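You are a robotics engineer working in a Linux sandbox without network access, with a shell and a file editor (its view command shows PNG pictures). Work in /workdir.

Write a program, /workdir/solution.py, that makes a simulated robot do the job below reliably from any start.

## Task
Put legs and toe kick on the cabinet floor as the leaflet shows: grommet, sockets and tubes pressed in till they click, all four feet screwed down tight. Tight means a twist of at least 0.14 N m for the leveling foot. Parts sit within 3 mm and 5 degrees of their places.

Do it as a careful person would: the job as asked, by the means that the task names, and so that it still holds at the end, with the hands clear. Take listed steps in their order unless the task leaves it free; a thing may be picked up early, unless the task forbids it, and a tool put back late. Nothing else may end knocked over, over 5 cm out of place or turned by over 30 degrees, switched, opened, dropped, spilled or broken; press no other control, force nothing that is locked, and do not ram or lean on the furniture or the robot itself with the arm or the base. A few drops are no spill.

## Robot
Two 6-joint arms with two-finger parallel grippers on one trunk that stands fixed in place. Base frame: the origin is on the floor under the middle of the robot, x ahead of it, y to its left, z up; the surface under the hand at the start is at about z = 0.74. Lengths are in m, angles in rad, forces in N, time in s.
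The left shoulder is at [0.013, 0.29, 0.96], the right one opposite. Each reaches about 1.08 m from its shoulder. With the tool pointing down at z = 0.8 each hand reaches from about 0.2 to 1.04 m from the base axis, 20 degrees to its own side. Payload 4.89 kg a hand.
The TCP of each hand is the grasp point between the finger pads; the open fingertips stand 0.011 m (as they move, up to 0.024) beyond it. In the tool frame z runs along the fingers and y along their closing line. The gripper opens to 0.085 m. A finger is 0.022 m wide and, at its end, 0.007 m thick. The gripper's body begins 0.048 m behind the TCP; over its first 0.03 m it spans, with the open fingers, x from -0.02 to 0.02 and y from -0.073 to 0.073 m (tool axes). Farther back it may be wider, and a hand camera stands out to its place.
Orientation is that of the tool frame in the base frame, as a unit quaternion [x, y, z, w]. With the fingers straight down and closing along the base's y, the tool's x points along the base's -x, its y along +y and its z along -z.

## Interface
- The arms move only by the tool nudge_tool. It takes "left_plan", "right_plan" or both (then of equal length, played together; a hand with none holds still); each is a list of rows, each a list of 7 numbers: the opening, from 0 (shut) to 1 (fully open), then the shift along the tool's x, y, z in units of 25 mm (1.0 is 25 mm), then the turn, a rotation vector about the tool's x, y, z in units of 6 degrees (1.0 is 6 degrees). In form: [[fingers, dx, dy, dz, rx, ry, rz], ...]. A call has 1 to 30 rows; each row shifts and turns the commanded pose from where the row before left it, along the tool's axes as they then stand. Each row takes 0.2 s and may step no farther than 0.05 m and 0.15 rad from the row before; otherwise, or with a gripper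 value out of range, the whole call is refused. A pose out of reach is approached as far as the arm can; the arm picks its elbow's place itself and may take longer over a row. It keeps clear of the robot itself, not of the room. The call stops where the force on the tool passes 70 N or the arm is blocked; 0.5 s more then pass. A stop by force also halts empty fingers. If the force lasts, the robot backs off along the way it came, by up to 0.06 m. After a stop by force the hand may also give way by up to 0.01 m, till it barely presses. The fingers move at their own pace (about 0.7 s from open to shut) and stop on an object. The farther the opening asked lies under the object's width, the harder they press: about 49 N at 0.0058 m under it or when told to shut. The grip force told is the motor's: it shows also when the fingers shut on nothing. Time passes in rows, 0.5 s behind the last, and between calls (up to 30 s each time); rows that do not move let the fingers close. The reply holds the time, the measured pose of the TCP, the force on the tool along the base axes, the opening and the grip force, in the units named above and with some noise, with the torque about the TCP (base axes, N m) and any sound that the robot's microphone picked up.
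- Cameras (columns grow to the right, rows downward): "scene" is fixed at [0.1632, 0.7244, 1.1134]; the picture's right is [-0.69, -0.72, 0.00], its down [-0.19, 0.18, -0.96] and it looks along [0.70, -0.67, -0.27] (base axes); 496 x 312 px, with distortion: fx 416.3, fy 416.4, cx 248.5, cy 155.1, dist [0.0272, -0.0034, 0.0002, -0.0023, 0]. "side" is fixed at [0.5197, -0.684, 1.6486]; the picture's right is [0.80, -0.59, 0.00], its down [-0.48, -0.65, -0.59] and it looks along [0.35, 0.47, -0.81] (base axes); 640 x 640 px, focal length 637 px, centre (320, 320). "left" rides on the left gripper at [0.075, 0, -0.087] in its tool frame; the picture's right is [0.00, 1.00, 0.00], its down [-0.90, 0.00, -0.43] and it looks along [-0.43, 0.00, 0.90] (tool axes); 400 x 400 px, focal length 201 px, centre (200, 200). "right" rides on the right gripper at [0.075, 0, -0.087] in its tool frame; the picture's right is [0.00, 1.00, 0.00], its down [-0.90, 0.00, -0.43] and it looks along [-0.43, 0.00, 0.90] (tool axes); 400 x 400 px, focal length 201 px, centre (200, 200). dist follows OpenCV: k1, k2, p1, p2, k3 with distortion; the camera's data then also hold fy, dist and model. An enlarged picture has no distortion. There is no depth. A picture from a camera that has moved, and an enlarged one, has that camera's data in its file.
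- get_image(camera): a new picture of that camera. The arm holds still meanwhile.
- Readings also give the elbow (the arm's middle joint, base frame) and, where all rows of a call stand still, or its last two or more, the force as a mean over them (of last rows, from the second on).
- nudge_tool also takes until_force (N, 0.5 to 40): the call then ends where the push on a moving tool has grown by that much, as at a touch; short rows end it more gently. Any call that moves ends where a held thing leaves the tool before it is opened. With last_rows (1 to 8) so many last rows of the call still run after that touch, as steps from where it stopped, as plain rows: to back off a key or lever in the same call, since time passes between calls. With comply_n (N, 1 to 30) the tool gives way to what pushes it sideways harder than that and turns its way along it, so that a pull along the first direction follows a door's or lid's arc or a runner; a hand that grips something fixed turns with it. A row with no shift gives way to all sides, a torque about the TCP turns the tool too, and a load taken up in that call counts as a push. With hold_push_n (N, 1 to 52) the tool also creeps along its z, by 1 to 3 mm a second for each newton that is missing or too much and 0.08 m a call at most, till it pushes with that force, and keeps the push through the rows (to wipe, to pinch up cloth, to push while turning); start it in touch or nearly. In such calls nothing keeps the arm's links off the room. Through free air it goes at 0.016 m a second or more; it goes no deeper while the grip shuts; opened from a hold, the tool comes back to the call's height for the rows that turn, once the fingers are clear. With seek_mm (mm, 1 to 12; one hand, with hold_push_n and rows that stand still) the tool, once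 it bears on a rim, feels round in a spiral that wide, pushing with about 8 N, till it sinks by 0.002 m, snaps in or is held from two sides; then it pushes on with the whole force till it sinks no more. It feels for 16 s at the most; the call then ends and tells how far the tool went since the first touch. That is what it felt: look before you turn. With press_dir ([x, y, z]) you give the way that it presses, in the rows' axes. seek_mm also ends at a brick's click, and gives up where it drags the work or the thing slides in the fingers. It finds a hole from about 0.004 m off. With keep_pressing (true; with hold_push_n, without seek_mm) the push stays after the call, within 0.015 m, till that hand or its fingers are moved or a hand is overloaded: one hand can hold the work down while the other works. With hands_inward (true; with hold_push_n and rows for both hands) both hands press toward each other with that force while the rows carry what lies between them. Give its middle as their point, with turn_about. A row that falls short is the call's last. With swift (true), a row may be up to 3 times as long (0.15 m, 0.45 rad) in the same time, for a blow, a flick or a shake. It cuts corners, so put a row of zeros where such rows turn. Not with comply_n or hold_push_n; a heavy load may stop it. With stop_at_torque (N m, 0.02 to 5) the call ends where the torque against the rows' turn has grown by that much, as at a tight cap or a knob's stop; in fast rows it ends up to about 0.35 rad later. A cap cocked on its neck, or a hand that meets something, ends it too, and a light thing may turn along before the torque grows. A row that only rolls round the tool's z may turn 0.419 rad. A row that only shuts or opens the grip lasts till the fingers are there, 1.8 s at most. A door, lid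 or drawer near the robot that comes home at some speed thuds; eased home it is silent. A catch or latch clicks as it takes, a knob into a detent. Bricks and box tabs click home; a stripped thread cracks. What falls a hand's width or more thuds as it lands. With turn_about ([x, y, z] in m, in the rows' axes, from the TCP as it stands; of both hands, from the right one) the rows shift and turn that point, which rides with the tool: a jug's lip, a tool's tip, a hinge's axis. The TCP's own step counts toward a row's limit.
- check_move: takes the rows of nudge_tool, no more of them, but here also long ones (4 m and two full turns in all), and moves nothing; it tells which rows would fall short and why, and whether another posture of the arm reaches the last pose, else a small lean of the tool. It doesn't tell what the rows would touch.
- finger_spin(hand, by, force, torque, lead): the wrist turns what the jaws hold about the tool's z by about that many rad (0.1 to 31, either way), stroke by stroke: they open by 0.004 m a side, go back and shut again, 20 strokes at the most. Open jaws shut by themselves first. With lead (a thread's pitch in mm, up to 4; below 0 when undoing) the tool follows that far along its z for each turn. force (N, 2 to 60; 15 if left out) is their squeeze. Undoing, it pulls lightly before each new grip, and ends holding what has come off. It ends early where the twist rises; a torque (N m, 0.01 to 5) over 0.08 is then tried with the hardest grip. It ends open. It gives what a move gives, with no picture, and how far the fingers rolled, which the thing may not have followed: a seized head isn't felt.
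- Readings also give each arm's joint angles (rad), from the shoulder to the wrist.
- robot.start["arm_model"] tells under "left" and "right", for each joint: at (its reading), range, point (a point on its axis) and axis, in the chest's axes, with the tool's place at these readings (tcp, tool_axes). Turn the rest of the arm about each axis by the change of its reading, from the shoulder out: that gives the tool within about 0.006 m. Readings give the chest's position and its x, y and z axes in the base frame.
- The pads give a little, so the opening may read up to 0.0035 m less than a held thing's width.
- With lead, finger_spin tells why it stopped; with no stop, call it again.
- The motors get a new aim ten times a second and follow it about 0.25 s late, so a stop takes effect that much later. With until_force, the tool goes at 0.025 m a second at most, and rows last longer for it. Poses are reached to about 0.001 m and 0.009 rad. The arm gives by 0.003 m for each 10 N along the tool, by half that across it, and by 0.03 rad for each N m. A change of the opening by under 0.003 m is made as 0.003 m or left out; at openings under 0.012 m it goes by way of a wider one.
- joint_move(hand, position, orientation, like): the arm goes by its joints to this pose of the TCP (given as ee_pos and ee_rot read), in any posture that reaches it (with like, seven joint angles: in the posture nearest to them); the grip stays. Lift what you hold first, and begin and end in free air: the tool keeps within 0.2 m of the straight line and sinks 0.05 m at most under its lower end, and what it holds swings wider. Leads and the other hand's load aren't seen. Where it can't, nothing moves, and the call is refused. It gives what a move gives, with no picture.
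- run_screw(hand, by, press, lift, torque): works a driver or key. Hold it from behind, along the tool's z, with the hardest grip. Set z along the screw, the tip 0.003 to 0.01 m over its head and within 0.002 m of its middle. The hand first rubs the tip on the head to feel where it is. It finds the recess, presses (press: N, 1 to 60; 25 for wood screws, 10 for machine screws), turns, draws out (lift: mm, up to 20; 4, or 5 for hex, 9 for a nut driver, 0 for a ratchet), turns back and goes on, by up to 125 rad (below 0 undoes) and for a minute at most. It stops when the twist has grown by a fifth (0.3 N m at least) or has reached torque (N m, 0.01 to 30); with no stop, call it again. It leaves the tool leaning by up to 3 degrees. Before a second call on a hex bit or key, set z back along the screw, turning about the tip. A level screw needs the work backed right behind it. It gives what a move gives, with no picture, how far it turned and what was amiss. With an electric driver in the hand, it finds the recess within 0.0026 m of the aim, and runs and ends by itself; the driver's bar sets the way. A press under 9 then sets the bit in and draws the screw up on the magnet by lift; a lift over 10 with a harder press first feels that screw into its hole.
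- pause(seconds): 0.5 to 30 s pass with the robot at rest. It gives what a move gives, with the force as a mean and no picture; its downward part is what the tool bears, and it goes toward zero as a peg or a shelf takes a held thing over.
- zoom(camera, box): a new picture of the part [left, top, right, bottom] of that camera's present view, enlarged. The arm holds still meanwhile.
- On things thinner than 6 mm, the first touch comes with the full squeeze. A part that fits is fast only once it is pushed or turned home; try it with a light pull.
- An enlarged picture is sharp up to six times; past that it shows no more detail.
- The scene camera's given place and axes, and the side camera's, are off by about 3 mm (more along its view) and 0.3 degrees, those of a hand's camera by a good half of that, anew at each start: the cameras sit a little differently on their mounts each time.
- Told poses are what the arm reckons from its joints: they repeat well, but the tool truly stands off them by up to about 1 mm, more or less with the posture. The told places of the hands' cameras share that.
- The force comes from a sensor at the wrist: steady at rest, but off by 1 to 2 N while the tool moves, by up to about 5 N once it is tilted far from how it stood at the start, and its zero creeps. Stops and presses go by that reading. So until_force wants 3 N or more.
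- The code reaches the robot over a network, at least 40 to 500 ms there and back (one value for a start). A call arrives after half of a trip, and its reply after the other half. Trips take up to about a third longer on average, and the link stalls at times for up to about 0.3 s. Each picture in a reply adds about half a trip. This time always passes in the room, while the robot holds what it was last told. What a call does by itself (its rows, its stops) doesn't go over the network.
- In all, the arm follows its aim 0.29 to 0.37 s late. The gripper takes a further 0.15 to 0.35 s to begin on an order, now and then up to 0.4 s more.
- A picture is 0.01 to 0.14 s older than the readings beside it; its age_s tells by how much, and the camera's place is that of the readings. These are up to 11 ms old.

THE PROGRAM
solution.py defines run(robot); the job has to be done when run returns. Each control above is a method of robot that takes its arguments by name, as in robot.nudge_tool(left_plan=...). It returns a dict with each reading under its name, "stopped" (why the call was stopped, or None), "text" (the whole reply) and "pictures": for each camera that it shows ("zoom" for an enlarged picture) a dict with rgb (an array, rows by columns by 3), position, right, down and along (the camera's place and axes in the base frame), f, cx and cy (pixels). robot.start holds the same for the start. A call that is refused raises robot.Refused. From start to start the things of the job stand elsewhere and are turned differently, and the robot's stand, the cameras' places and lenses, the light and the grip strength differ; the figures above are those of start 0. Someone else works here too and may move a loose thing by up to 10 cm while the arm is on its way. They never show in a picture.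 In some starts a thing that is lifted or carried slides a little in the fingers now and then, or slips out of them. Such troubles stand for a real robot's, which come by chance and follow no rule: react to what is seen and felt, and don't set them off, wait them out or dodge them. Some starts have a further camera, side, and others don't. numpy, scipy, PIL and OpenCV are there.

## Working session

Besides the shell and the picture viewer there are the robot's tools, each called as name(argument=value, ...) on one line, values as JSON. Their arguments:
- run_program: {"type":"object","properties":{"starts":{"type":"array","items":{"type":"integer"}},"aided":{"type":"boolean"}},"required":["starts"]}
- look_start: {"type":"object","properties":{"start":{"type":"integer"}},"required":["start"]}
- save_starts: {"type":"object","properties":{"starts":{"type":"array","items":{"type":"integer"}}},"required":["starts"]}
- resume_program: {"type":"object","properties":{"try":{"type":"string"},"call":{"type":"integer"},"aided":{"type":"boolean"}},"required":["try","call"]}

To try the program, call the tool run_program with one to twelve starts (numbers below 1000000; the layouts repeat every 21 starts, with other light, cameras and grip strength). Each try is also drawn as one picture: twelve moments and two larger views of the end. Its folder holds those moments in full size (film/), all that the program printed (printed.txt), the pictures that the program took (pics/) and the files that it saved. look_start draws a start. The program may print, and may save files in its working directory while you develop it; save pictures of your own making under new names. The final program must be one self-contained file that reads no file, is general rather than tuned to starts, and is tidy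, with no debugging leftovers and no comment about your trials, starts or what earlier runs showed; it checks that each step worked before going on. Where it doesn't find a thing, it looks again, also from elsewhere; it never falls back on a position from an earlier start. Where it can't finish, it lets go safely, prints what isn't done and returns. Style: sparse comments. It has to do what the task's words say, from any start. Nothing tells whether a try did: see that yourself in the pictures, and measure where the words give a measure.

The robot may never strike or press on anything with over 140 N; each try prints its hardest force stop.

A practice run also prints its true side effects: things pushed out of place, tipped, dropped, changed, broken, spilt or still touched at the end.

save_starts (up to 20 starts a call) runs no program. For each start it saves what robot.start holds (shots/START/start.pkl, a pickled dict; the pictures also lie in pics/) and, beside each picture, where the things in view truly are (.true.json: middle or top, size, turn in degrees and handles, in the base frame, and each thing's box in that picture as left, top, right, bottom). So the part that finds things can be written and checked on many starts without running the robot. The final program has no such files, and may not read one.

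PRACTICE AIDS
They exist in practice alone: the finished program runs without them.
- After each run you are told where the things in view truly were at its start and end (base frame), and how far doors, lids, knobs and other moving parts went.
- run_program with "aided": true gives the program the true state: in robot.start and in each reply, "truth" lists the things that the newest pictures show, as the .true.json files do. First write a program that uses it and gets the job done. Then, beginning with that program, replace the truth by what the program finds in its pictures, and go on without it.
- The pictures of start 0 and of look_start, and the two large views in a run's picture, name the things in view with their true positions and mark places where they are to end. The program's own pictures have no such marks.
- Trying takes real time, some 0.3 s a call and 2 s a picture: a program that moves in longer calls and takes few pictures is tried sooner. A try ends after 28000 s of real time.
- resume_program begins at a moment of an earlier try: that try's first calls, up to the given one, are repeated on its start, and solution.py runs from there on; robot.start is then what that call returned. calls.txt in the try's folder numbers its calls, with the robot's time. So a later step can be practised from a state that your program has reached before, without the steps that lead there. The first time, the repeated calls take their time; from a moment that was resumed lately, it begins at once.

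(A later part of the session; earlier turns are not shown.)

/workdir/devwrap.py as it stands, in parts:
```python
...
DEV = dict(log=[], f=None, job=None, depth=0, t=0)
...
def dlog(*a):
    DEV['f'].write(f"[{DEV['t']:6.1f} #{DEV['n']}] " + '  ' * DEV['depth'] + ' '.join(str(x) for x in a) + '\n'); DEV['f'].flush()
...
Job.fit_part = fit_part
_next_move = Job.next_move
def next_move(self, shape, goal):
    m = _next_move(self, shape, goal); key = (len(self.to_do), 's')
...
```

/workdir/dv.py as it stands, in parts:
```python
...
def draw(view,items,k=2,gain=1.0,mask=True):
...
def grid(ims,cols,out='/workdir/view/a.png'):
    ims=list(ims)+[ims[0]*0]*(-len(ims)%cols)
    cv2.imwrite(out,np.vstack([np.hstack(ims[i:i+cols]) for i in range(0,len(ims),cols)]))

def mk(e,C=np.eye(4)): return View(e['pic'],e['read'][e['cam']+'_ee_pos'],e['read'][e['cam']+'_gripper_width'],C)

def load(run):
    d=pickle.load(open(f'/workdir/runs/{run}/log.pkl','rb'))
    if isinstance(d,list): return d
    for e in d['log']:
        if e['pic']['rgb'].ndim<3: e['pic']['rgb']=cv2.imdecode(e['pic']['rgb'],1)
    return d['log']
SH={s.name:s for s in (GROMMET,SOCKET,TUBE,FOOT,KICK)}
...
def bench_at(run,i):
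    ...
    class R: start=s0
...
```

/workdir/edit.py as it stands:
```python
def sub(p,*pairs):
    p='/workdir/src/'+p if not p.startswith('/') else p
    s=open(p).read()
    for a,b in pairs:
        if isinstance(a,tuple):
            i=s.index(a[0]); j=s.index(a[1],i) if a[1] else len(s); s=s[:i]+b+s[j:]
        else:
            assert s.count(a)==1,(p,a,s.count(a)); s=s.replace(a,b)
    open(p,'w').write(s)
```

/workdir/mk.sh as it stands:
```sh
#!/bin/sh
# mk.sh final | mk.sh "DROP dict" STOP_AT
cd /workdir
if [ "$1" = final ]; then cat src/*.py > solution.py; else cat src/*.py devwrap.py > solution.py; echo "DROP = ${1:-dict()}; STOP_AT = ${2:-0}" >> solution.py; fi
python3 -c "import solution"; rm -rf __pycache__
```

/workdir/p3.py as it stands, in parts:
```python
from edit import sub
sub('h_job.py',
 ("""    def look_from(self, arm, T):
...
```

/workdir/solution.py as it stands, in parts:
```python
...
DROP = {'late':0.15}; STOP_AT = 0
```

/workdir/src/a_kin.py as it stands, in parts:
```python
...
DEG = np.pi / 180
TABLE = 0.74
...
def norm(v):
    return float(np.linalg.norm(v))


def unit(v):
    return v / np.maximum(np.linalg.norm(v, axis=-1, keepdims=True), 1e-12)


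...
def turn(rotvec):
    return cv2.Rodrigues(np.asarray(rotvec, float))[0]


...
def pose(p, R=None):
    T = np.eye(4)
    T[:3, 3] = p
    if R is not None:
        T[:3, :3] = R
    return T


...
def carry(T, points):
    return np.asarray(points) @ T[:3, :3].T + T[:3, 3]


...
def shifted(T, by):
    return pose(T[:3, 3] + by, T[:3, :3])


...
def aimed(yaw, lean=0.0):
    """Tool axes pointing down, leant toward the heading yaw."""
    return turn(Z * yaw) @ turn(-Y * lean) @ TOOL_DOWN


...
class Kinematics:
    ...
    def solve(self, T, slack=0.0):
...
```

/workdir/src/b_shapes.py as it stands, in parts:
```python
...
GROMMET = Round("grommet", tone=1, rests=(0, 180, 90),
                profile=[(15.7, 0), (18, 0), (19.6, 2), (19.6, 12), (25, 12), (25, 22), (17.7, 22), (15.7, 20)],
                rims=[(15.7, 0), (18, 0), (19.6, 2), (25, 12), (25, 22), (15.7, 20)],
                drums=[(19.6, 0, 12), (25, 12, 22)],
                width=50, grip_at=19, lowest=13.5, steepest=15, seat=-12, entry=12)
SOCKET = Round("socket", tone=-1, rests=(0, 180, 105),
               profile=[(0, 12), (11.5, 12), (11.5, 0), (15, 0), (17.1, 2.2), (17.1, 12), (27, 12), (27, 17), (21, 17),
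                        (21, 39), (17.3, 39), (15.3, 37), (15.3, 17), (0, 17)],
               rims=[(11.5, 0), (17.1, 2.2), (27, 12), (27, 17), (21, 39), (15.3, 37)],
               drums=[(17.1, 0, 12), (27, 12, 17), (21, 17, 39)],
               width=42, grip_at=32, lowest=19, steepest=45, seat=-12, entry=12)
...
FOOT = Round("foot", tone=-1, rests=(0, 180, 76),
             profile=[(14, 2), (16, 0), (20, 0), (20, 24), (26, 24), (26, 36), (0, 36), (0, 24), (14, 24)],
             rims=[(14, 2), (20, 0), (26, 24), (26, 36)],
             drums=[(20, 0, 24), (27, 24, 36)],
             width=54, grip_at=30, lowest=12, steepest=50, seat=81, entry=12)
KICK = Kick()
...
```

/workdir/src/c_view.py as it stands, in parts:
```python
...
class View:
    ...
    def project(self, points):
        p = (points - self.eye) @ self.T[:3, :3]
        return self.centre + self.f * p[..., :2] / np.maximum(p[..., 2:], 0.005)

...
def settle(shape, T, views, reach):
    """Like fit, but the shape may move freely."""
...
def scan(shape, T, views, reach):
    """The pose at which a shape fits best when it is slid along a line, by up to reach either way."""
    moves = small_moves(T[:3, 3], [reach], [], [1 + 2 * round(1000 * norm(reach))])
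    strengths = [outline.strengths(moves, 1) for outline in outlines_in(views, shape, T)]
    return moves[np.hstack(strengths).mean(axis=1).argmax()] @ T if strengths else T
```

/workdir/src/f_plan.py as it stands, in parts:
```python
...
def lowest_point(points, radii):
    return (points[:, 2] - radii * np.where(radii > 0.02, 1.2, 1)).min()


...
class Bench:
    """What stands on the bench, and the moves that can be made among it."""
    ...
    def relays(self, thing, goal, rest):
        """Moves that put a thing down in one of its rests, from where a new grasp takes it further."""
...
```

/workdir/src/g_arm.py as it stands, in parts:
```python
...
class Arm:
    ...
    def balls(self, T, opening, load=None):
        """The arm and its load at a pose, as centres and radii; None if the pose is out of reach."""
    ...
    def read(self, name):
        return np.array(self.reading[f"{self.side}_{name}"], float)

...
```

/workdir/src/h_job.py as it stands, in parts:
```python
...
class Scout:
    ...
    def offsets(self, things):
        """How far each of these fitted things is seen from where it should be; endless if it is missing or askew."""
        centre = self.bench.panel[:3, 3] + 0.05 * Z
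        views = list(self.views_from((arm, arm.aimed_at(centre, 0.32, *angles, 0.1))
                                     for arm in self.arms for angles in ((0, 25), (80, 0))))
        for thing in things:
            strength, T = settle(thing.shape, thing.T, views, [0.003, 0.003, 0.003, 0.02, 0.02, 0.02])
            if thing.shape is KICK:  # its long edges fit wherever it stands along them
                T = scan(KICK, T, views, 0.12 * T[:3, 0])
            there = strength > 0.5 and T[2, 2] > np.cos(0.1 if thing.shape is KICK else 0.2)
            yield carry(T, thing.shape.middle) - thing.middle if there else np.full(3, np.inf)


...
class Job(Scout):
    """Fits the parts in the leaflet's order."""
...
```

```bash
cd /workdir && python3 - <<'EOF'
s=open('devwrap.py').read()
s=s.replace("_next_move = Job.next_move\n","""_best_move = Bench.best_move
def best_move(self, things, goal):
    for t in things if DROP.get('head') else []:
        key = (len(DEV['job'].to_do), 'h')
        if t.T[2, 2] < -0.97 and t.shape in (FOOT, SOCKET, GROMMET) and key not in DEV['dropped']:
            m = min(itertools.islice(self.relays(t, goal, 1), 14), key=lambda m: m.cost, default=None)
            if m: dlog('FAKE HEAD'); return m
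    return _best_move(self, things, goal)
Bench.best_move = best_move
_put_down = Job.put_down
def put_down(self, move, put, goal):
    if goal[2, 2] < -0.97: DEV['dropped'].add((len(self.to_do), 'h'))
    return _put_down(self, move, put, goal)
Job.put_down = put_down
_next_move = Job.next_move
""",1)
open('devwrap.py','w').write(s)
EOF
./mk.sh final && python3 fake.py | tail -3; ./mk.sh "{'foot':0.7,'socket':0.4,'head':1}"
```

```text
attrs never read set()
attrs unknown {'_replace'}
long lines []
```

run_program(starts=[340,341,342,343], aided=true)

```text
start 340: the program ran to its end; ended at 2620 s after 987 calls; force stops 0; side effects: none; picture: runs/025_start340/film.png
truly, at the start (base frame, m): toe kick board middle [0.856, 0.253, 0.785], turned -2.0 degrees; pipe grommet middle [0.924, -0.507, 0.751], turned -48.0 degrees; leg socket middle [0.662, -0.428, 0.759], turned -68.0 degrees; leg socket middle [0.81, -0.271, 0.759], turned -95.0 degrees; leg socket middle [0.703, -0.126, 0.759], turned 156.0 degrees; leg socket middle [0.891, -0.343, 0.759], turned 85.0 degrees; leg tube middle [0.681, -0.317, 0.755], turned 105.0 degrees; leg tube middle [0.761, -0.352, 0.755], turned -22.0 degrees; leg tube middle [0.771, -0.403, 0.755], turned -36.0 degrees; leg tube middle [0.929, -0.245, 0.755], turned 138.0 degrees; leveling foot middle [0.806, 0.498, 0.758], turned -166.0 degrees; leveling foot middle [0.704, 0.347, 0.758], turned -165.0 degrees; leveling foot middle [0.985, 0.345, 0.758], turned -24.0 degrees; leveling foot middle [0.975, 0.508, 0.758], turned 39.0 degrees; slotted rest middle [0.855, 0.227, 0.754], turned -2.0 degrees; cabinet floor panel middle [0.875, 0.0, 0.749], turned -90.0 degrees
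truly, at the end (base frame, m): toe kick board middle [0.808, -0.001, 0.795], turned -90.0 degrees; pipe grommet middle [0.885, -0.001, 0.757], turned -17.0 degrees; leg socket middle [0.82, 0.114, 0.766], turned -27.0 degrees; leg socket middle [0.95, -0.116, 0.766], turned -95.0 degrees; leg socket middle [0.95, 0.114, 0.766], turned 156.0 degrees; leg socket middle [0.82, -0.116, 0.766], turned 12.0 degrees; leg tube middle [0.95, 0.114, 0.807], turned -161.0 degrees; leg tube middle [0.82, -0.116, 0.807], turned -170.0 degrees; leg tube middle [0.82, 0.114, 0.807], turned -161.0 degrees; leg tube middle [0.95, -0.116, 0.807], turned 99.0 degrees; leveling foot middle [0.82, -0.116, 0.848], turned -135.0 degrees; leveling foot middle [0.95, -0.116, 0.848], turned 152.0 degrees; leveling foot middle [0.95, 0.114, 0.848], turned -54.0 degrees; leveling foot middle [0.82, 0.114, 0.848], turned 19.0 degrees
Looking again: the socket slipped out of the fingers.
Looking again: the socket slipped out of the fingers.
Looking again: the foot slipped out of the fingers.
Looking again: the foot slipped out of the fingers.
Looking again: the foot slipped out of the fingers.
Not done: a foot is not seen in its place.
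left to do 0 time 2620.2 cpu 471

start 341: the program ran to its end; ended at 2033 s after 866 calls; force stops 0; side effects: none; picture: runs/025_start341/film.png
truly, at the start (base frame, m): toe kick board middle [0.882, 0.197, 0.785], turned 4.0 degrees; pipe grommet middle [0.721, -0.49, 0.751], turned 88.0 degrees; leg socket middle [0.946, -0.506, 0.759], turned -114.0 degrees; leg socket middle [0.856, -0.285, 0.759], turned 162.0 degrees; leg socket middle [0.964, -0.262, 0.759], turned -146.0 degrees; leg socket middle [0.709, -0.236, 0.759], turned -95.0 degrees; leg tube middle [0.819, -0.354, 0.755], turned 179.0 degrees; leg tube middle [1.088, -0.435, 0.755], turned -45.0 degrees; leg tube middle [0.974, -0.372, 0.755], turned 32.0 degrees; leg tube middle [0.825, -0.464, 0.755], turned -101.0 degrees; leveling foot middle [0.872, 0.462, 0.758], turned 177.0 degrees; leveling foot middle [0.751, 0.446, 0.758], turned -96.0 degrees; leveling foot middle [0.902, 0.301, 0.758], turned 76.0 degrees; leveling foot middle [1.108, 0.347, 0.758], turned -153.0 degrees; slotted rest middle [0.884, 0.171, 0.754], turned 4.0 degrees
truly, at the end (base frame, m): toe kick board middle [0.807, -0.05, 0.795], turned -90.0 degrees; pipe grommet middle [0.885, -0.05, 0.757], turned 133.0 degrees; leg socket middle [0.82, 0.065, 0.766], turned -7.0 degrees; leg socket middle [0.949, -0.165, 0.766], turned 171.0 degrees; leg socket middle [0.819, -0.165, 0.766], turned 152.0 degrees; leg socket middle [0.95, 0.065, 0.766], turned -76.0 degrees; leg tube middle [0.949, -0.165, 0.807], turned -120.0 degrees; leg tube middle [0.819, -0.165, 0.807], turned -143.0 degrees; leg tube middle [0.82, 0.065, 0.807], turned -146.0 degrees; leg tube middle [0.95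, 0.065, 0.807], turned -160.0 degrees; leveling foot middle [0.949, -0.165, 0.848], turned 136.0 degrees; leveling foot middle [0.82, 0.065, 0.848], turned 55.0 degrees; leveling foot middle [0.95, 0.065, 0.848], turned 65.0 degrees; leveling foot middle [1.165, 0.289, 0.758], turned -153.0 degrees
Looking again: the socket slipped out of the fingers.
Looking again: the socket slipped out of the fingers.
Looking again: the socket slipped out of the fingers.
Looking again: the foot slipped out of the fingers.
Looking again: the foot slipped out of the fingers.
FAILED foot 4 no foot could be brought to its place
left to do 0 time 2032.7 cpu 478

start 342: the program ran to its end; ended at 2332 s after 940 calls; force stops 0; side effects: none; picture: runs/025_start342/film.png
truly, at the start (base frame, m): toe kick board middle [0.803, 0.26, 0.785], turned 1.0 degrees; pipe grommet middle [0.972, -0.375, 0.751], turned -16.0 degrees; leg socket middle [0.645, 0.008, 0.759], turned 177.0 degrees; leg socket middle [0.686, -0.263, 0.759], turned -8.0 degrees; leg socket middle [0.665, -0.465, 0.759], turned -31.0 degrees; leg socket middle [0.999, -0.288, 0.759], turned -57.0 degrees; leg tube middle [0.797, -0.251, 0.755], turned -5.0 degrees; leg tube middle [0.677, -0.357, 0.755], turned -62.0 degrees; leg tube middle [1.128, -0.391, 0.755], turned -39.0 degrees; leg tube middle [0.847, -0.353, 0.755], turned 36.0 degrees; leveling foot middle [0.656, 0.416, 0.758], turned -158.0 degrees; leveling foot middle [0.818, 0.384, 0.758], turned 63.0 degrees; leveling foot middle [0.924, 0.427, 0.758], turned 139.0 degrees; leveling foot middle [1.099, 0.37, 0.758], turned -25.0 degrees; slotted rest middle [0.804, 0.234, 0.754], turned 1.0 degrees
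truly, at the end (base frame, m): toe kick board middle [0.757, -0.05, 0.795], turned -90.0 degrees; pipe grommet middle [0.835, -0.05, 0.757], turned 10.0 degrees; leg socket middle [0.9, 0.065, 0.766], turned -173.0 degrees; leg socket middle [0.77, 0.065, 0.766], turned -28.0 degrees; leg socket middle [0.9, -0.165, 0.766], turned -1.0 degrees; leg socket middle [0.77, -0.165, 0.766], turned -49.0 degrees; leg tube middle [0.9, -0.165, 0.807], turned 165.0 degrees; leg tube middle [0.9, 0.065, 0.807], turned -159.0 degrees; leg tube middle [0.77, -0.165, 0.807], turned 137.0 degrees; leg tube middle [0.77, 0.065, 0.807], turned -161.0 degrees; leveling foot middle [0.9, -0.165, 0.848], turned 162.0 degrees; leveling foot middle [0.9, 0.065, 0.848], turned 43.0 degrees; leveling foot middle [0.77, -0.165, 0.848], turned -136.0 degrees; leveling foot middle [0.77, 0.065, 0.848], turned -45.0 degrees; slotted rest middle [0.803, 0.234, 0.754], turned 1.0 degrees
Looking again: the foot slipped out of the fingers.
Looking again: the foot slipped out of the fingers.
left to do 0 time 2331.7 cpu 285

start 343: the program ran to its end; ended at 2935 s after 1381 calls; force stops 0; side effects: cl foot2 on the floor; picture: runs/025_start343/film.png
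truly, at the start (base frame, m): toe kick board middle [0.777, 0.312, 0.785], turned -8.0 degrees; pipe grommet middle [0.651, -0.318, 0.751], turned 42.0 degrees; leg socket middle [0.654, -0.218, 0.759], turned -67.0 degrees; leg socket middle [0.772, -0.328, 0.759], turned -107.0 degrees; leg socket middle [0.879, -0.309, 0.759], turned -3.0 degrees; leg socket middle [1.002, -0.387, 0.759], turned -122.0 degrees; leg tube middle [0.737, -0.447, 0.755], turned -67.0 degrees; leg tube middle [0.815, -0.204, 0.755], turned 172.0 degrees; leg tube middle [0.982, -0.187, 0.755], turned 85.0 degrees; leg tube middle [0.959, -0.538, 0.755], turned 149.0 degrees; leveling foot middle [0.741, 0.422, 0.758], turned 87.0 degrees; leveling foot middle [0.632, 0.106, 0.758], turned -129.0 degrees; leveling foot middle [1.002, 0.21, 0.758], turned -22.0 degrees; leveling foot middle [0.957, 0.517, 0.758], turned -7.0 degrees; cabinet floor panel middle [0.825, 0.0, 0.749], turned -90.0 degrees; slotted rest middle [0.773, 0.286, 0.754], turned -8.0 degrees
truly, at the end (base frame, m): toe kick board middle [0.757, 0.0, 0.795], turned -90.0 degrees; pipe grommet middle [0.835, 0.0, 0.757], turned 62.0 degrees; leg socket middle [0.9, 0.115, 0.766], turned -10.0 degrees; leg socket middle [0.77, 0.115, 0.766], turned -78.0 degrees; leg socket middle [0.9, -0.115, 0.766], turned 12.0 degrees; leg socket middle [0.77, -0.115, 0.766], turned -36.0 degrees; leg tube middle [0.77, 0.115, 0.807], turned -20.0 degrees; leg tube middle [0.77, -0.115, 0.807], turned -131.0 degrees; leg tube middle [0.9, 0.115, 0.807], turned -136.0 degrees; leg tube middle [0.9, -0.115, 0.807], turned -80.0 degrees; leveling foot middle [0.9, 0.115, 0.848], turned 67.0 degrees; leveling foot middle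 [0.288, -0.031, 0.023], turned 134.0 degrees; leveling foot middle [0.77, 0.115, 0.848], turned -55.0 degrees; leveling foot middle [0.9, -0.115, 0.848], turned -47.0 degrees; slotted rest middle [0.773, 0.286, 0.754], turned -9.0 degrees
Looking again: the socket slipped out of the fingers.
Looking again: the socket slipped out of the fingers.
Looking again: the foot slipped out of the fingers.
Looking again: the foot slipped out of the fingers.
Looking again: the foot slipped out of the fingers.
FAILED foot 4 no foot could be brought to its place
left to do 0 time 2934.9 cpu 325
```

```bash
cd /workdir; grep -c "FAKE HEAD" runs/025_start*/trace.txt; echo; grep OFFSETS runs/025_start340/trace.txt | tail -1 | tr ';' '\n' | cut -c1-120; echo; grep -v "^\[.*\] *\. " runs/025_start341/trace.txt | grep -n "1\.1[0-9]* *0\.[23]\|FORCED\|FAILED\|DONE foot" | tail -24 | cut -c1-190; echo; grep -h -A7 "FAKE HEAD" runs/025_start34*/trace.txt | grep -v "^\[.*\] *\. " | grep "= plan\|!!" | cut -c1-170 | head -12
```

```text
runs/025_start340/trace.txt:3
runs/025_start341/trace.txt:3
runs/025_start342/trace.txt:0
runs/025_start343/trace.txt:0

[2607.7 #986] OFFSETS [ 0.5 -0.7  1.4] TRUE  d=[ 0.9  0.6 -0.3] yaw=-90.0 tilt=0
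 [ 0.6 -0.9 -0.7] TRUE  d=[-0.2  0.4  0.1] yaw=152.0 tilt=0
 [-2.1 -3.5  2.8] TRUE  d=[0.  0.5 0.3] yaw=19.0 tilt=0
 [ 0.3 -0.5 -1.1] TRUE  d=[0.  0.4 0.3] yaw=-54.0 tilt=0
 [ 0.6 -0.9 -0.8] TRUE  d=[-0.2  0.5  0.1] yaw=-135.0 tilt=0


49:      foot [1.1071 0.3458 0.758 ] est 0 m1.84 tr2 TRUE  d=[0.9 1.2 0. ] yaw=-153.0 tilt=0
87:[ 225.1 #104]   FORCED DROP
101:      foot [1.1071 0.3458 0.758 ] est 0 m1.84 tr2 TRUE  d=[0.9 1.2 0. ] yaw=-153.0 tilt=0
133:[ 363.2 #157]   FORCED DROP
147:      foot [1.1071 0.3458 0.758 ] est 0 m1.84 tr2 TRUE  d=[0.9 1.2 0. ] yaw=-153.0 tilt=0
178:[ 479.5 #207]   FORCED DROP
192:      foot [1.1071 0.3458 0.758 ] est 0 m1.84 tr2 TRUE  d=[0.9 1.2 0. ] yaw=-153.0 tilt=0
349:[1220.0 #550] DONE foot 1
351:[1220.0 #550] = plan left foot at [1.107 0.346 0.758] tr2 cost 2.8 lean 45>45 open 0.074 gc 0.0 to [ 0.9499 -0.1657  0.8391] final=True
354:[1229.4 #554]   EXAMINE foot [1.1071 0.3458 0.758 ] est 0 m1.84 tr2 TRUE  d=[ 57.9 -56.8   0. ] yaw=-153.0 tilt=0
356:[1234.1 #557]   = examine foot [1.1071 0.3458 0.758 ] est 0 m1.84 tr0 TRUE  d=[ 57.9 -56.8   0. ] yaw=-153.0 tilt=0
357:[1234.1 #557] = confirm REPLAN foot [1.1071 0.3458 0.758 ] est 0 m1.84 tr0 TRUE  d=[ 57.9 -56.8   0. ] yaw=-153.0 tilt=0
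358:[1234.1 #557] EXAMINE foot [1.1666 0.2874 0.758 ] est 0 m2.00 tr0 TRUE  d=[-1.6  1.6  0. ] yaw=-153.0 tilt=0
360:[1237.9 #560] = examine foot [1.1645 0.288  0.758 ] est 0 m1.72 tr2 TRUE  d=[0.5 1.  0. ] yaw=-153.0 tilt=0
364:      foot [1.1645 0.288  0.758 ] est 0 m1.72 tr2 TRUE  d=[0.5 1.  0. ] yaw=-153.0 tilt=0
377:[1267.9 #572]   FORCED DROP
388:      foot [1.1645 0.288  0.758 ] est 0 m1.72 tr2 TRUE  d=[0.5 1.  0. ] yaw=-153.0 tilt=0
415:[1591.9 #712] DONE foot 2
430:[1677.8 #726]   FORCED DROP
439:      foot [1.1645 0.288  0.758 ] est 0 m1.72 tr2 TRUE  d=[0.5 1.  0. ] yaw=-153.0 tilt=0
467:[1979.3 #847] DONE foot 3
470:[1979.3 #847] EXAMINE foot [1.1645 0.288  0.758 ] est 0 m1.72 tr2 TRUE  d=[0.5 1.  0. ] yaw=-153.0 tilt=0
472:[1988.7 #851] = examine foot [1.1622 0.2871 0.7599] est 44 m1.70 tr2 TRUE  d=[ 2.8  1.9 -1.9] yaw=-153.0 tilt=0
479:[1988.7 #851] FAILED foot 4 no foot could be brought to its place

[1784.6 #694] = plan left foot at [0.802 0.427 0.758] tr2 cost 5.2 lean 6>6 open 0.074 gc 0.5 to [0.7515 0.3311 0.776 ] final=False
[2076.3 #797] = plan left foot at [0.752 0.331 0.758] tr1 cost 6.1 lean 6>6 open 0.074 gc 0.5 to [0.6916 0.2411 0.776 ] final=False
[2115.9 #801] = plan left foot at [0.751 0.331 0.758] tr2 cost 5.1 lean 6>6 open 0.074 gc 0.5 to [0.6916 0.2411 0.776 ] final=False
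[1305.6 #589] = plan left foot at [0.994 0.323 0.758] tr2 cost 5.5 lean 16>16 open 0.074 gc 0.5 to [0.7687 0.2736 0.776 ] final=False
[1591.9 #712] = plan left foot at [0.769 0.274 0.758] tr1 cost 6.2 lean 6>6 open 0.074 gc 0.5 to [0.7687 0.2736 0.776 ] final=False
[1632.9 #717] = plan left foot at [0.767 0.273 0.758] tr2 cost 5.2 lean 6>6 open 0.074 gc 0.5 to [0.7687 0.2736 0.776 ] final=False
```

```bash
cd /workdir && grep -n "LOOK" runs/025_start341/trace.txt | sed -n '$p' ; grep -A3 "1979.3 #847\] EXAMINE" runs/025_start341/trace.txt | grep LOOK;  grep "1988.7" runs/025_start341/trace.txt | grep LOOK; python3 - <<'EOF'
from dv import *
B=bench_at('025_start341',60); a=B.arms[0]; k=a.kin
print(k.upper,k.fore,k.offset,k.wrist,k.tool,k.base,k.low,k.high)
for lean in (0,20,36,45,54,62,70,76,82,88):
    out=[]
    for dz in (0.025,0.045,0.075,0.12):
        best=(0,)
        for yaw in range(-40,41,5):
            for roll in (0,np.pi):
                for x in np.arange(0.9,1.35,0.004):
                    T=pose([x,0.29,TABLE+dz],aimed(yaw*DEG,lean*DEG)@turn(Z*roll))
                    if k.solve(T) is not None and x>best[0]:
                        b=a.balls(T,0.074)
                        if lowest_point(*b)>TABLE: best=(round(x-0.013,3),yaw,round(roll),round(lowest_point(*[c[-27:] for c in b])-TABLE,3))
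        out.append(best)
    print(lean,out)
EOF
```

```text
1058:[2021.9 #865] LOOK 93
[1988.7 #851]   LOOK 89
[1988.7 #851]   LOOK 89
0.425022636720605 0.3920450492949913 0.13401511999999996 0.10004212999999998 0.24208918000000001 [0.0599 0.42   0.9602] [-2.8871 -1.5781  0.2    -1.0719  0.4    -2.9743] [2.8871 1.8748 2.7823 4.6848 2.7416 2.9743]
0 [(np.float64(0.959), 40, 3, np.float64(0.035)), (np.float64(0.955), 40, 3, np.float64(0.055)), (np.float64(0.951), 40, 3, np.float64(0.085)), (np.float64(0.947), 40, 3, np.float64(0.13))]
20 [(np.float64(1.011), 40, 3, np.float64(0.033)), (np.float64(1.007), 40, 3, np.float64(0.053)), (np.float64(1.007), 40, 3, np.float64(0.083)), (np.float64(1.003), 40, 3, np.float64(0.128))]
36 [(np.float64(1.039), 40, 3, np.float64(0.028)), (np.float64(1.039), 40, 3, np.float64(0.048)), (np.float64(1.039), 40, 3, np.float64(0.078)), (np.float64(1.039), 40, 3, np.float64(0.123))]
45 [(np.float64(1.047), 40, 3, np.float64(0.025)), (np.float64(1.047), 40, 3, np.float64(0.045)), (np.float64(1.047), 40, 3, np.float64(0.075)), (np.float64(1.051), 40, 3, np.float64(0.12))]
54 [(np.float64(1.103), -15, 3, np.float64(0.02)), (np.float64(1.047), 40, 3, np.float64(0.04)), (np.float64(1.051), 40, 3, np.float64(0.07)), (np.float64(1.055), 40, 3, np.float64(0.115))]
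62 [(0,), (np.float64(1.103), -20, 3, np.float64(0.003)), (np.float64(1.047), 40, 3, np.float64(0.043)), (np.float64(1.051), 40, 3, np.float64(0.088))]
70 [(0,), (0,), (np.float64(1.079), -40, 3, np.float64(0.001)), (np.float64(1.039), 40, 3, np.float64(0.046))]
76 [(0,), (0,), (0,), (np.float64(1.055), 30, 3, np.float64(0.012))]
82 [(0,), (0,), (0,), (0,)]
88 [(0,), (0,), (0,), (0,)]
```

```bash
cd /workdir && python3 - <<'EOF'
import glob,pickle,numpy as np,re
# untouched parts that changed place between looks (same yaw): the other worker's moves
rows=[]
for f in sorted(glob.glob('runs/0*_start*/log.pkl')):
    try: d=pickle.load(open(f,'rb'))
    except Exception: continue
    L=d['log'] if isinstance(d,dict) else d
    last={}
    for e in L:
        for t in e.get('truth') or []:
            if t['name'] not in ('pipe grommet','leg socket','leg tube','leveling foot','toe kick board'): continue
            c=np.array(t['centre'])
            if c[2]>0.79 : continue
            key=(t['name'],round(t['yaw']),round(c[2],3))
            if key in last and 0.012<np.linalg.norm(c-last[key])<0.11 and t['tilt'] in (0,90):
                rows.append((f[5:-8],t['name'],last[key],c))
            last[key]=c
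seen=set()
sh=lambda p: np.hypot(p[0]-0.013,abs(p[1])-0.29)
for r,n,a,b in rows:
    k=(r,n,tuple(np.round(sorted([a[0],b[0]]),2)))
    if k in seen: continue
    seen.add(k); print(r,n.split()[-1],a[:2].round(2),b[:2].round(2),f'{np.linalg.norm(a-b):.3f} sh {sh(a):.2f}>{sh(b):.2f}')
print(len(glob.glob('runs/0*_start*/log.pkl')))
EOF
```

```text
014_start12 socket [ 1.07 -0.37] [ 1.12 -0.35] 0.052 sh 1.06>1.11
015_start10 board [ 0.78 -0.48] [ 0.81 -0.48] 0.030 sh 0.79>0.82
015_start4 tube [ 0.95 -0.22] [ 0.95 -0.23] 0.012 sh 0.94>0.94
015_start4 foot [0.7  0.35] [0.66 0.35] 0.046 sh 0.69>0.65
015_start6 grommet [ 0.97 -0.38] [ 0.91 -0.33] 0.073 sh 0.96>0.90
017_start10 foot [1.01 0.24] [0.94 0.3 ] 0.099 sh 1.00>0.93
017_start116 socket [ 0.65 -0.19] [ 0.64 -0.26] 0.069 sh 0.64>0.63
022_start321 tube [ 0.78 -0.27] [ 0.76 -0.29] 0.024 sh 0.77>0.75
023_start304 tube [ 0.67 -0.48] [ 0.65 -0.56] 0.082 sh 0.68>0.69
024_start335 socket [ 0.65 -0.18] [ 0.64 -0.18] 0.014 sh 0.65>0.63
025_start341 foot [1.11 0.35] [1.16 0.29] 0.081 sh 1.10>1.15
122
```

```bash
cd /workdir && python3 - <<'EOF'
from dv import *
B=bench_at('025_start341',60); a=B.arms[0]; k=a.kin
for lean in (0,20,36,45,54,58,62,66,70,76):
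    out=[]
    for dz in (0.012,0.025,0.035,0.045,0.075):
        best=(0,0,0)
        for yaw in range(-40,41,5):
            for x in np.arange(1.25,0.9,-0.003):
                T=pose([x,0.42,TABLE+dz],aimed(yaw*DEG,lean*DEG))
                if k.solve(T) is not None:
                    b=a.balls(T,0.064)
                    if lowest_point(*b)>TABLE and x-k.base[0]>best[0]: best=(x-k.base[0],yaw,lowest_point(*[c[-21:] for c in b])-TABLE)
                    break
        out.append('%.3f/%d/%.0f'%(best[0],best[1],best[2]*1000))
    print(lean,*out)
import glob,json
ds=[]
for f in glob.glob('shots/*/pics/*.true.json'):
    j=json.load(open(f)); j=j if isinstance(j,list) else j.get('things',j)
    for t in j:
        if 'centre' in t and t['name'].split()[-1] in('foot','socket','tube','grommet'): c=t['centre']; ds.append((round(float(np.hypot(c[0]-0.06,abs(c[1])-0.42)),3),t['name'].split()[-1],f.split('/')[1]))
print(sorted(set(ds))[::-1][:22])
EOF
python3 t18.py 025_start341 89 foot | cut -c1-700
```

```text
0 0.000/0/0 0.920/-40/92 0.920/-40/102 0.917/-40/112 0.914/-40/142
20 0.000/0/0 0.998/-10/59 0.998/-10/69 0.998/-10/79 0.998/-5/109
36 0.000/0/0 1.043/-10/27 1.043/-10/37 1.043/-10/47 1.046/-5/77
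45 0.000/0/0 1.058/-10/8 1.061/-5/18 1.061/-5/28 1.064/-5/58
54 0.000/0/0 0.000/0/0 0.000/0/0 1.070/-5/8 1.073/-5/38
58 0.000/0/0 0.000/0/0 0.000/0/0 0.000/0/0 1.073/-10/29
62 0.000/0/0 0.000/0/0 0.000/0/0 0.000/0/0 1.073/-10/21
66 0.000/0/0 0.000/0/0 0.000/0/0 0.000/0/0 1.073/-5/12
70 0.000/0/0 0.000/0/0 0.000/0/0 0.000/0/0 1.037/-35/3
76 0.000/0/0 0.000/0/0 0.000/0/0 0.000/0/0 0.000/0/0
[(1.068, 'tube', '6'), (1.051, 'foot', '5'), (1.04, 'foot', '6'), (1.028, 'tube', '5'), (1.026, 'socket', '20'), (1.019, 'foot', '11'), (1.014, 'socket', '12'), (1.014, 'foot', '8'), (1.01, 'socket', '15'), (1.007, 'grommet', '2'), (1.006, 'foot', '3'), (1.005, 'foot', '17'), (1.003, 'socket', '42'), (1.003, 'socket', '0'), (1.002, 'socket', '21'), (1.001, 'tube', '12'), (0.99, 'foot', '15'), (0.989, 'foot', '12'), (0.988, 'tube', '9'), (0.984, 'tube', '15'), (0.981, 'tube', '16'), (0.973, 'socket', '13')]
[[1.    0.    0.    1.165]
 [0.    1.    0.    0.288]
 [0.    0.    1.    0.74 ]]
left 0/1.2:reach36 10/1.2:reach36 10/1.2:reach36 20/1.2:reach36 20/1.2:reach36 28/1.2:reach36 28/1.2:reach36 36/1.2:reach36 36/1.2:reach36 45/1.2:reach36 45/1.2:reach36 54/1.2:reach36 54/1.2:reach36 0/4.2:reach36
right 0/1.2:reach36 10/1.2:reach36 10/1.2:reach36 20/1.2:reach36 20/1.2:reach36 28/1.2:reach36 28/1.2:reach36 36/1.2:reach36 36/1.2:reach36 45/1.2:reach36 45/1.2:reach36 54/1.2:reach36 54/1.2:reach36 0/4.2:reach36
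```

```bash
cd /workdir && python3 - <<'EOF'
from dv import *
L=load('025_start340'); idx=list(range(len(L)-4,len(L))); e=L[-1]
views=[mk(L[i],L[i]['C']) for i in idx]
ims=[]
for n,T,f in e['things']:
    if n=='foot' and f:
        s,U=settle(FOOT,T,views,[0.003]*3+[0.02]*3); s2,V=settle(FOOT,T,views,[0.001]*3+[0.01]*3)
        print(T[:3,3],round(s,2),((U-T)[:3,3]*1000).round(1),round(np.degrees(np.arccos(U[2,2])),1),'|',round(s2,2),((V-T)[:3,3]*1000).round(1))
        if norm((U-T)[:3,3])>0.003:
            for W in (U,V):
                for v in views:
                    im=draw(v,[(FOOT,W)],k=4,gain=0.6,mask=False); c=(v.project(carry(T,FOOT.middle))*4).astype(int)
                    im=cv2.copyMakeBorder(im,200,200,200,200,0); ims.append(im[c[1]+60:c[1]+340,c[0]+60:c[0]+340])
grid(ims,4)
EOF
```

```text
[ 0.9502 -0.1164  0.8299] 1.28 [ 1.1 -1.1 -0.6] 1.7 | 1.28 [ 1.1 -1.  -0.7]
[0.82   0.1135 0.8297] 0.91 [-2.6 -3.8  2.8] 1.7 | 0.9 [ 0.8 -0.5 -1.2]
[0.95   0.1136 0.8297] 1.3 [ 0.7 -0.5 -1.1] 1.4 | 1.3 [ 0.8 -0.5 -1.2]
[ 0.8202 -0.1165  0.8299] 0.95 [ 1.6 -1.7 -0.8] 4.1 | 0.95 [ 0.9 -1.8 -0.5]
```

View /workdir/view/a.png

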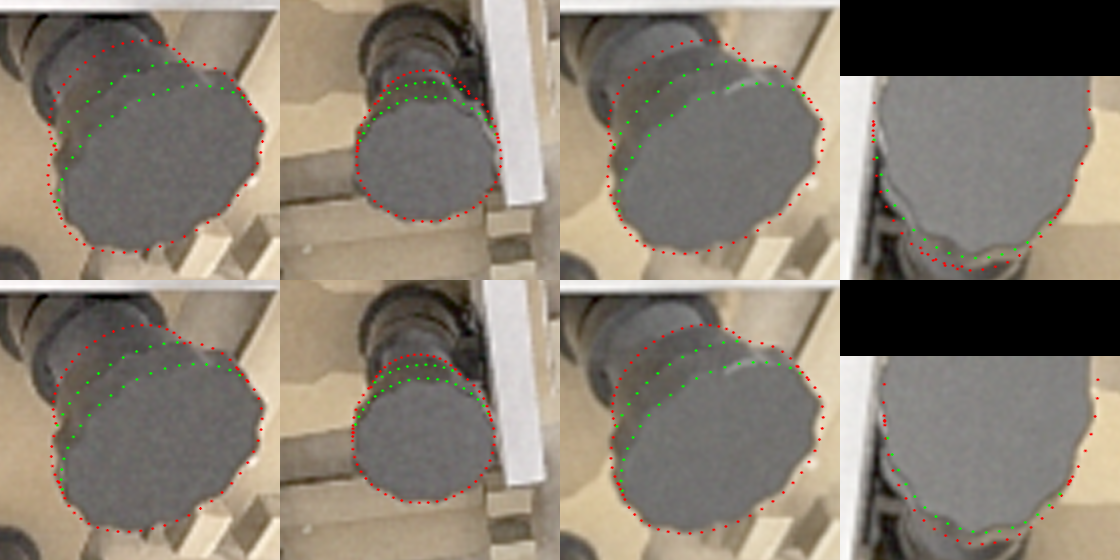

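```bash
cd /workdir && python3 - <<'EOF'
from edit import sub
sub('h_job.py',
("""            strength, T = settle(thing.shape, thing.T, views, [0.003, 0.003, 0.003, 0.02, 0.02, 0.02])
""","""            near, far = (settle(thing.shape, thing.T, views, [reach] * 3 + [7 * reach] * 3) for reach in (0.001, 0.003))
            strength, T = far if far[0] > near[0] + 0.04 else near
"""))
EOF
cat > t37.py <<'EOF'
from dv import *
from multiprocessing import Pool
def off(shape,T,views):
    near,far=(settle(shape,T,views,[r]*3+[7*r]*3) for r in (0.001,0.003))
    out=[]
    for s,U in (far, far if far[0]>near[0]+0.04 else near):
        if shape is KICK: U=scan(KICK,U,views,0.12*U[:3,0])
        there=s>0.5 and U[2,2]>np.cos(0.1 if shape is KICK else 0.2)
        out.append(norm(carry(U,shape.middle)-carry(T,shape.middle)) if there else 1)
    return out
def one(run):
    if 'left to do 0' not in open(f'runs/{run}/printed.txt').read(): return []
    L=load(run); e=L[-1]; views=[mk(x,x['C']) for x in L[-4:]]; rng=np.random.default_rng(len(L)); R=[]
    for n,T,f in e['things']:
        if f and n in('foot','toe kick'):
            d=unit(rng.normal(size=3))*0.007
            R.append((n,*off(SH[n],T,views),*off(SH[n],shifted(T,d),views)))
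    return R
runs=[f.split('/')[1] for r in ('019','023','024','025') for f in sorted(glob.glob(f'runs/{r}_start*/log.pkl'))]
with Pool(2) as p: R=[x for o in p.map(one,runs) for x in o]
for n in('foot','toe kick'):
    A=np.array([r[1:] for r in R if r[0]==n])*1000
    print(n,len(A),'true place: max old/new',A[:,:2].max(0).round(1),'alarms',(A[:,:2]>4.5).sum(0),'| 7 mm off: caught old/new',(A[:,2:]>4.5).sum(0))
EOF
time python3 t37.py
```

```text
foot 97 true place: max old/new [2.7 3.2] alarms [0 0] | 7 mm off: caught old/new [96 96]
toe kick 25 true place: max old/new [2.3 2.3] alarms [0 0] | 7 mm off: caught old/new [25 25]
real	5m12.686s
user	9m38.249s
sys	0m14.275s
```

```bash
cd /workdir && ./mk.sh final && python3 fake.py | tail -5 && cp solution.py old/final_026.py && rm -rf old/src_026 && cp -r src old/src_026 && wc -l solution.py && grep -c "DEV\|truth\|open(" solution.py; sed -n 1,30p solution.py
```

```text
undefined set()
unused {'_'}
attrs never read set()
attrs unknown {'_replace'}
long lines []
1967 solution.py
0
"""Fits the grommet, sockets, tubes, toe kick and feet to the cabinet floor, using the hand cameras."""
import contextlib
import copy
import functools
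import itertools
from collections import namedtuple

import cv2
import numpy as np
from scipy import ndimage
from scipy.optimize import least_squares
from scipy.spatial.distance import cdist
from scipy.spatial.transform import Rotation

X, Y, Z = np.eye(3)
DEG = np.pi / 180
TABLE = 0.74
FULL_OPEN = 0.085
GIVE = 0.00055  # m that the arm yields for each N of downward push
SLACK = 0.06  # rad by which a joint may stray past the range that is planned with
TOOL_DOWN = np.diag([-1.0, 1.0, -1.0])


class Trouble(Exception):
    """A step did not work; it may be tried again."""


# ---------------------------------------------------------------- geometry

def norm(v):
```

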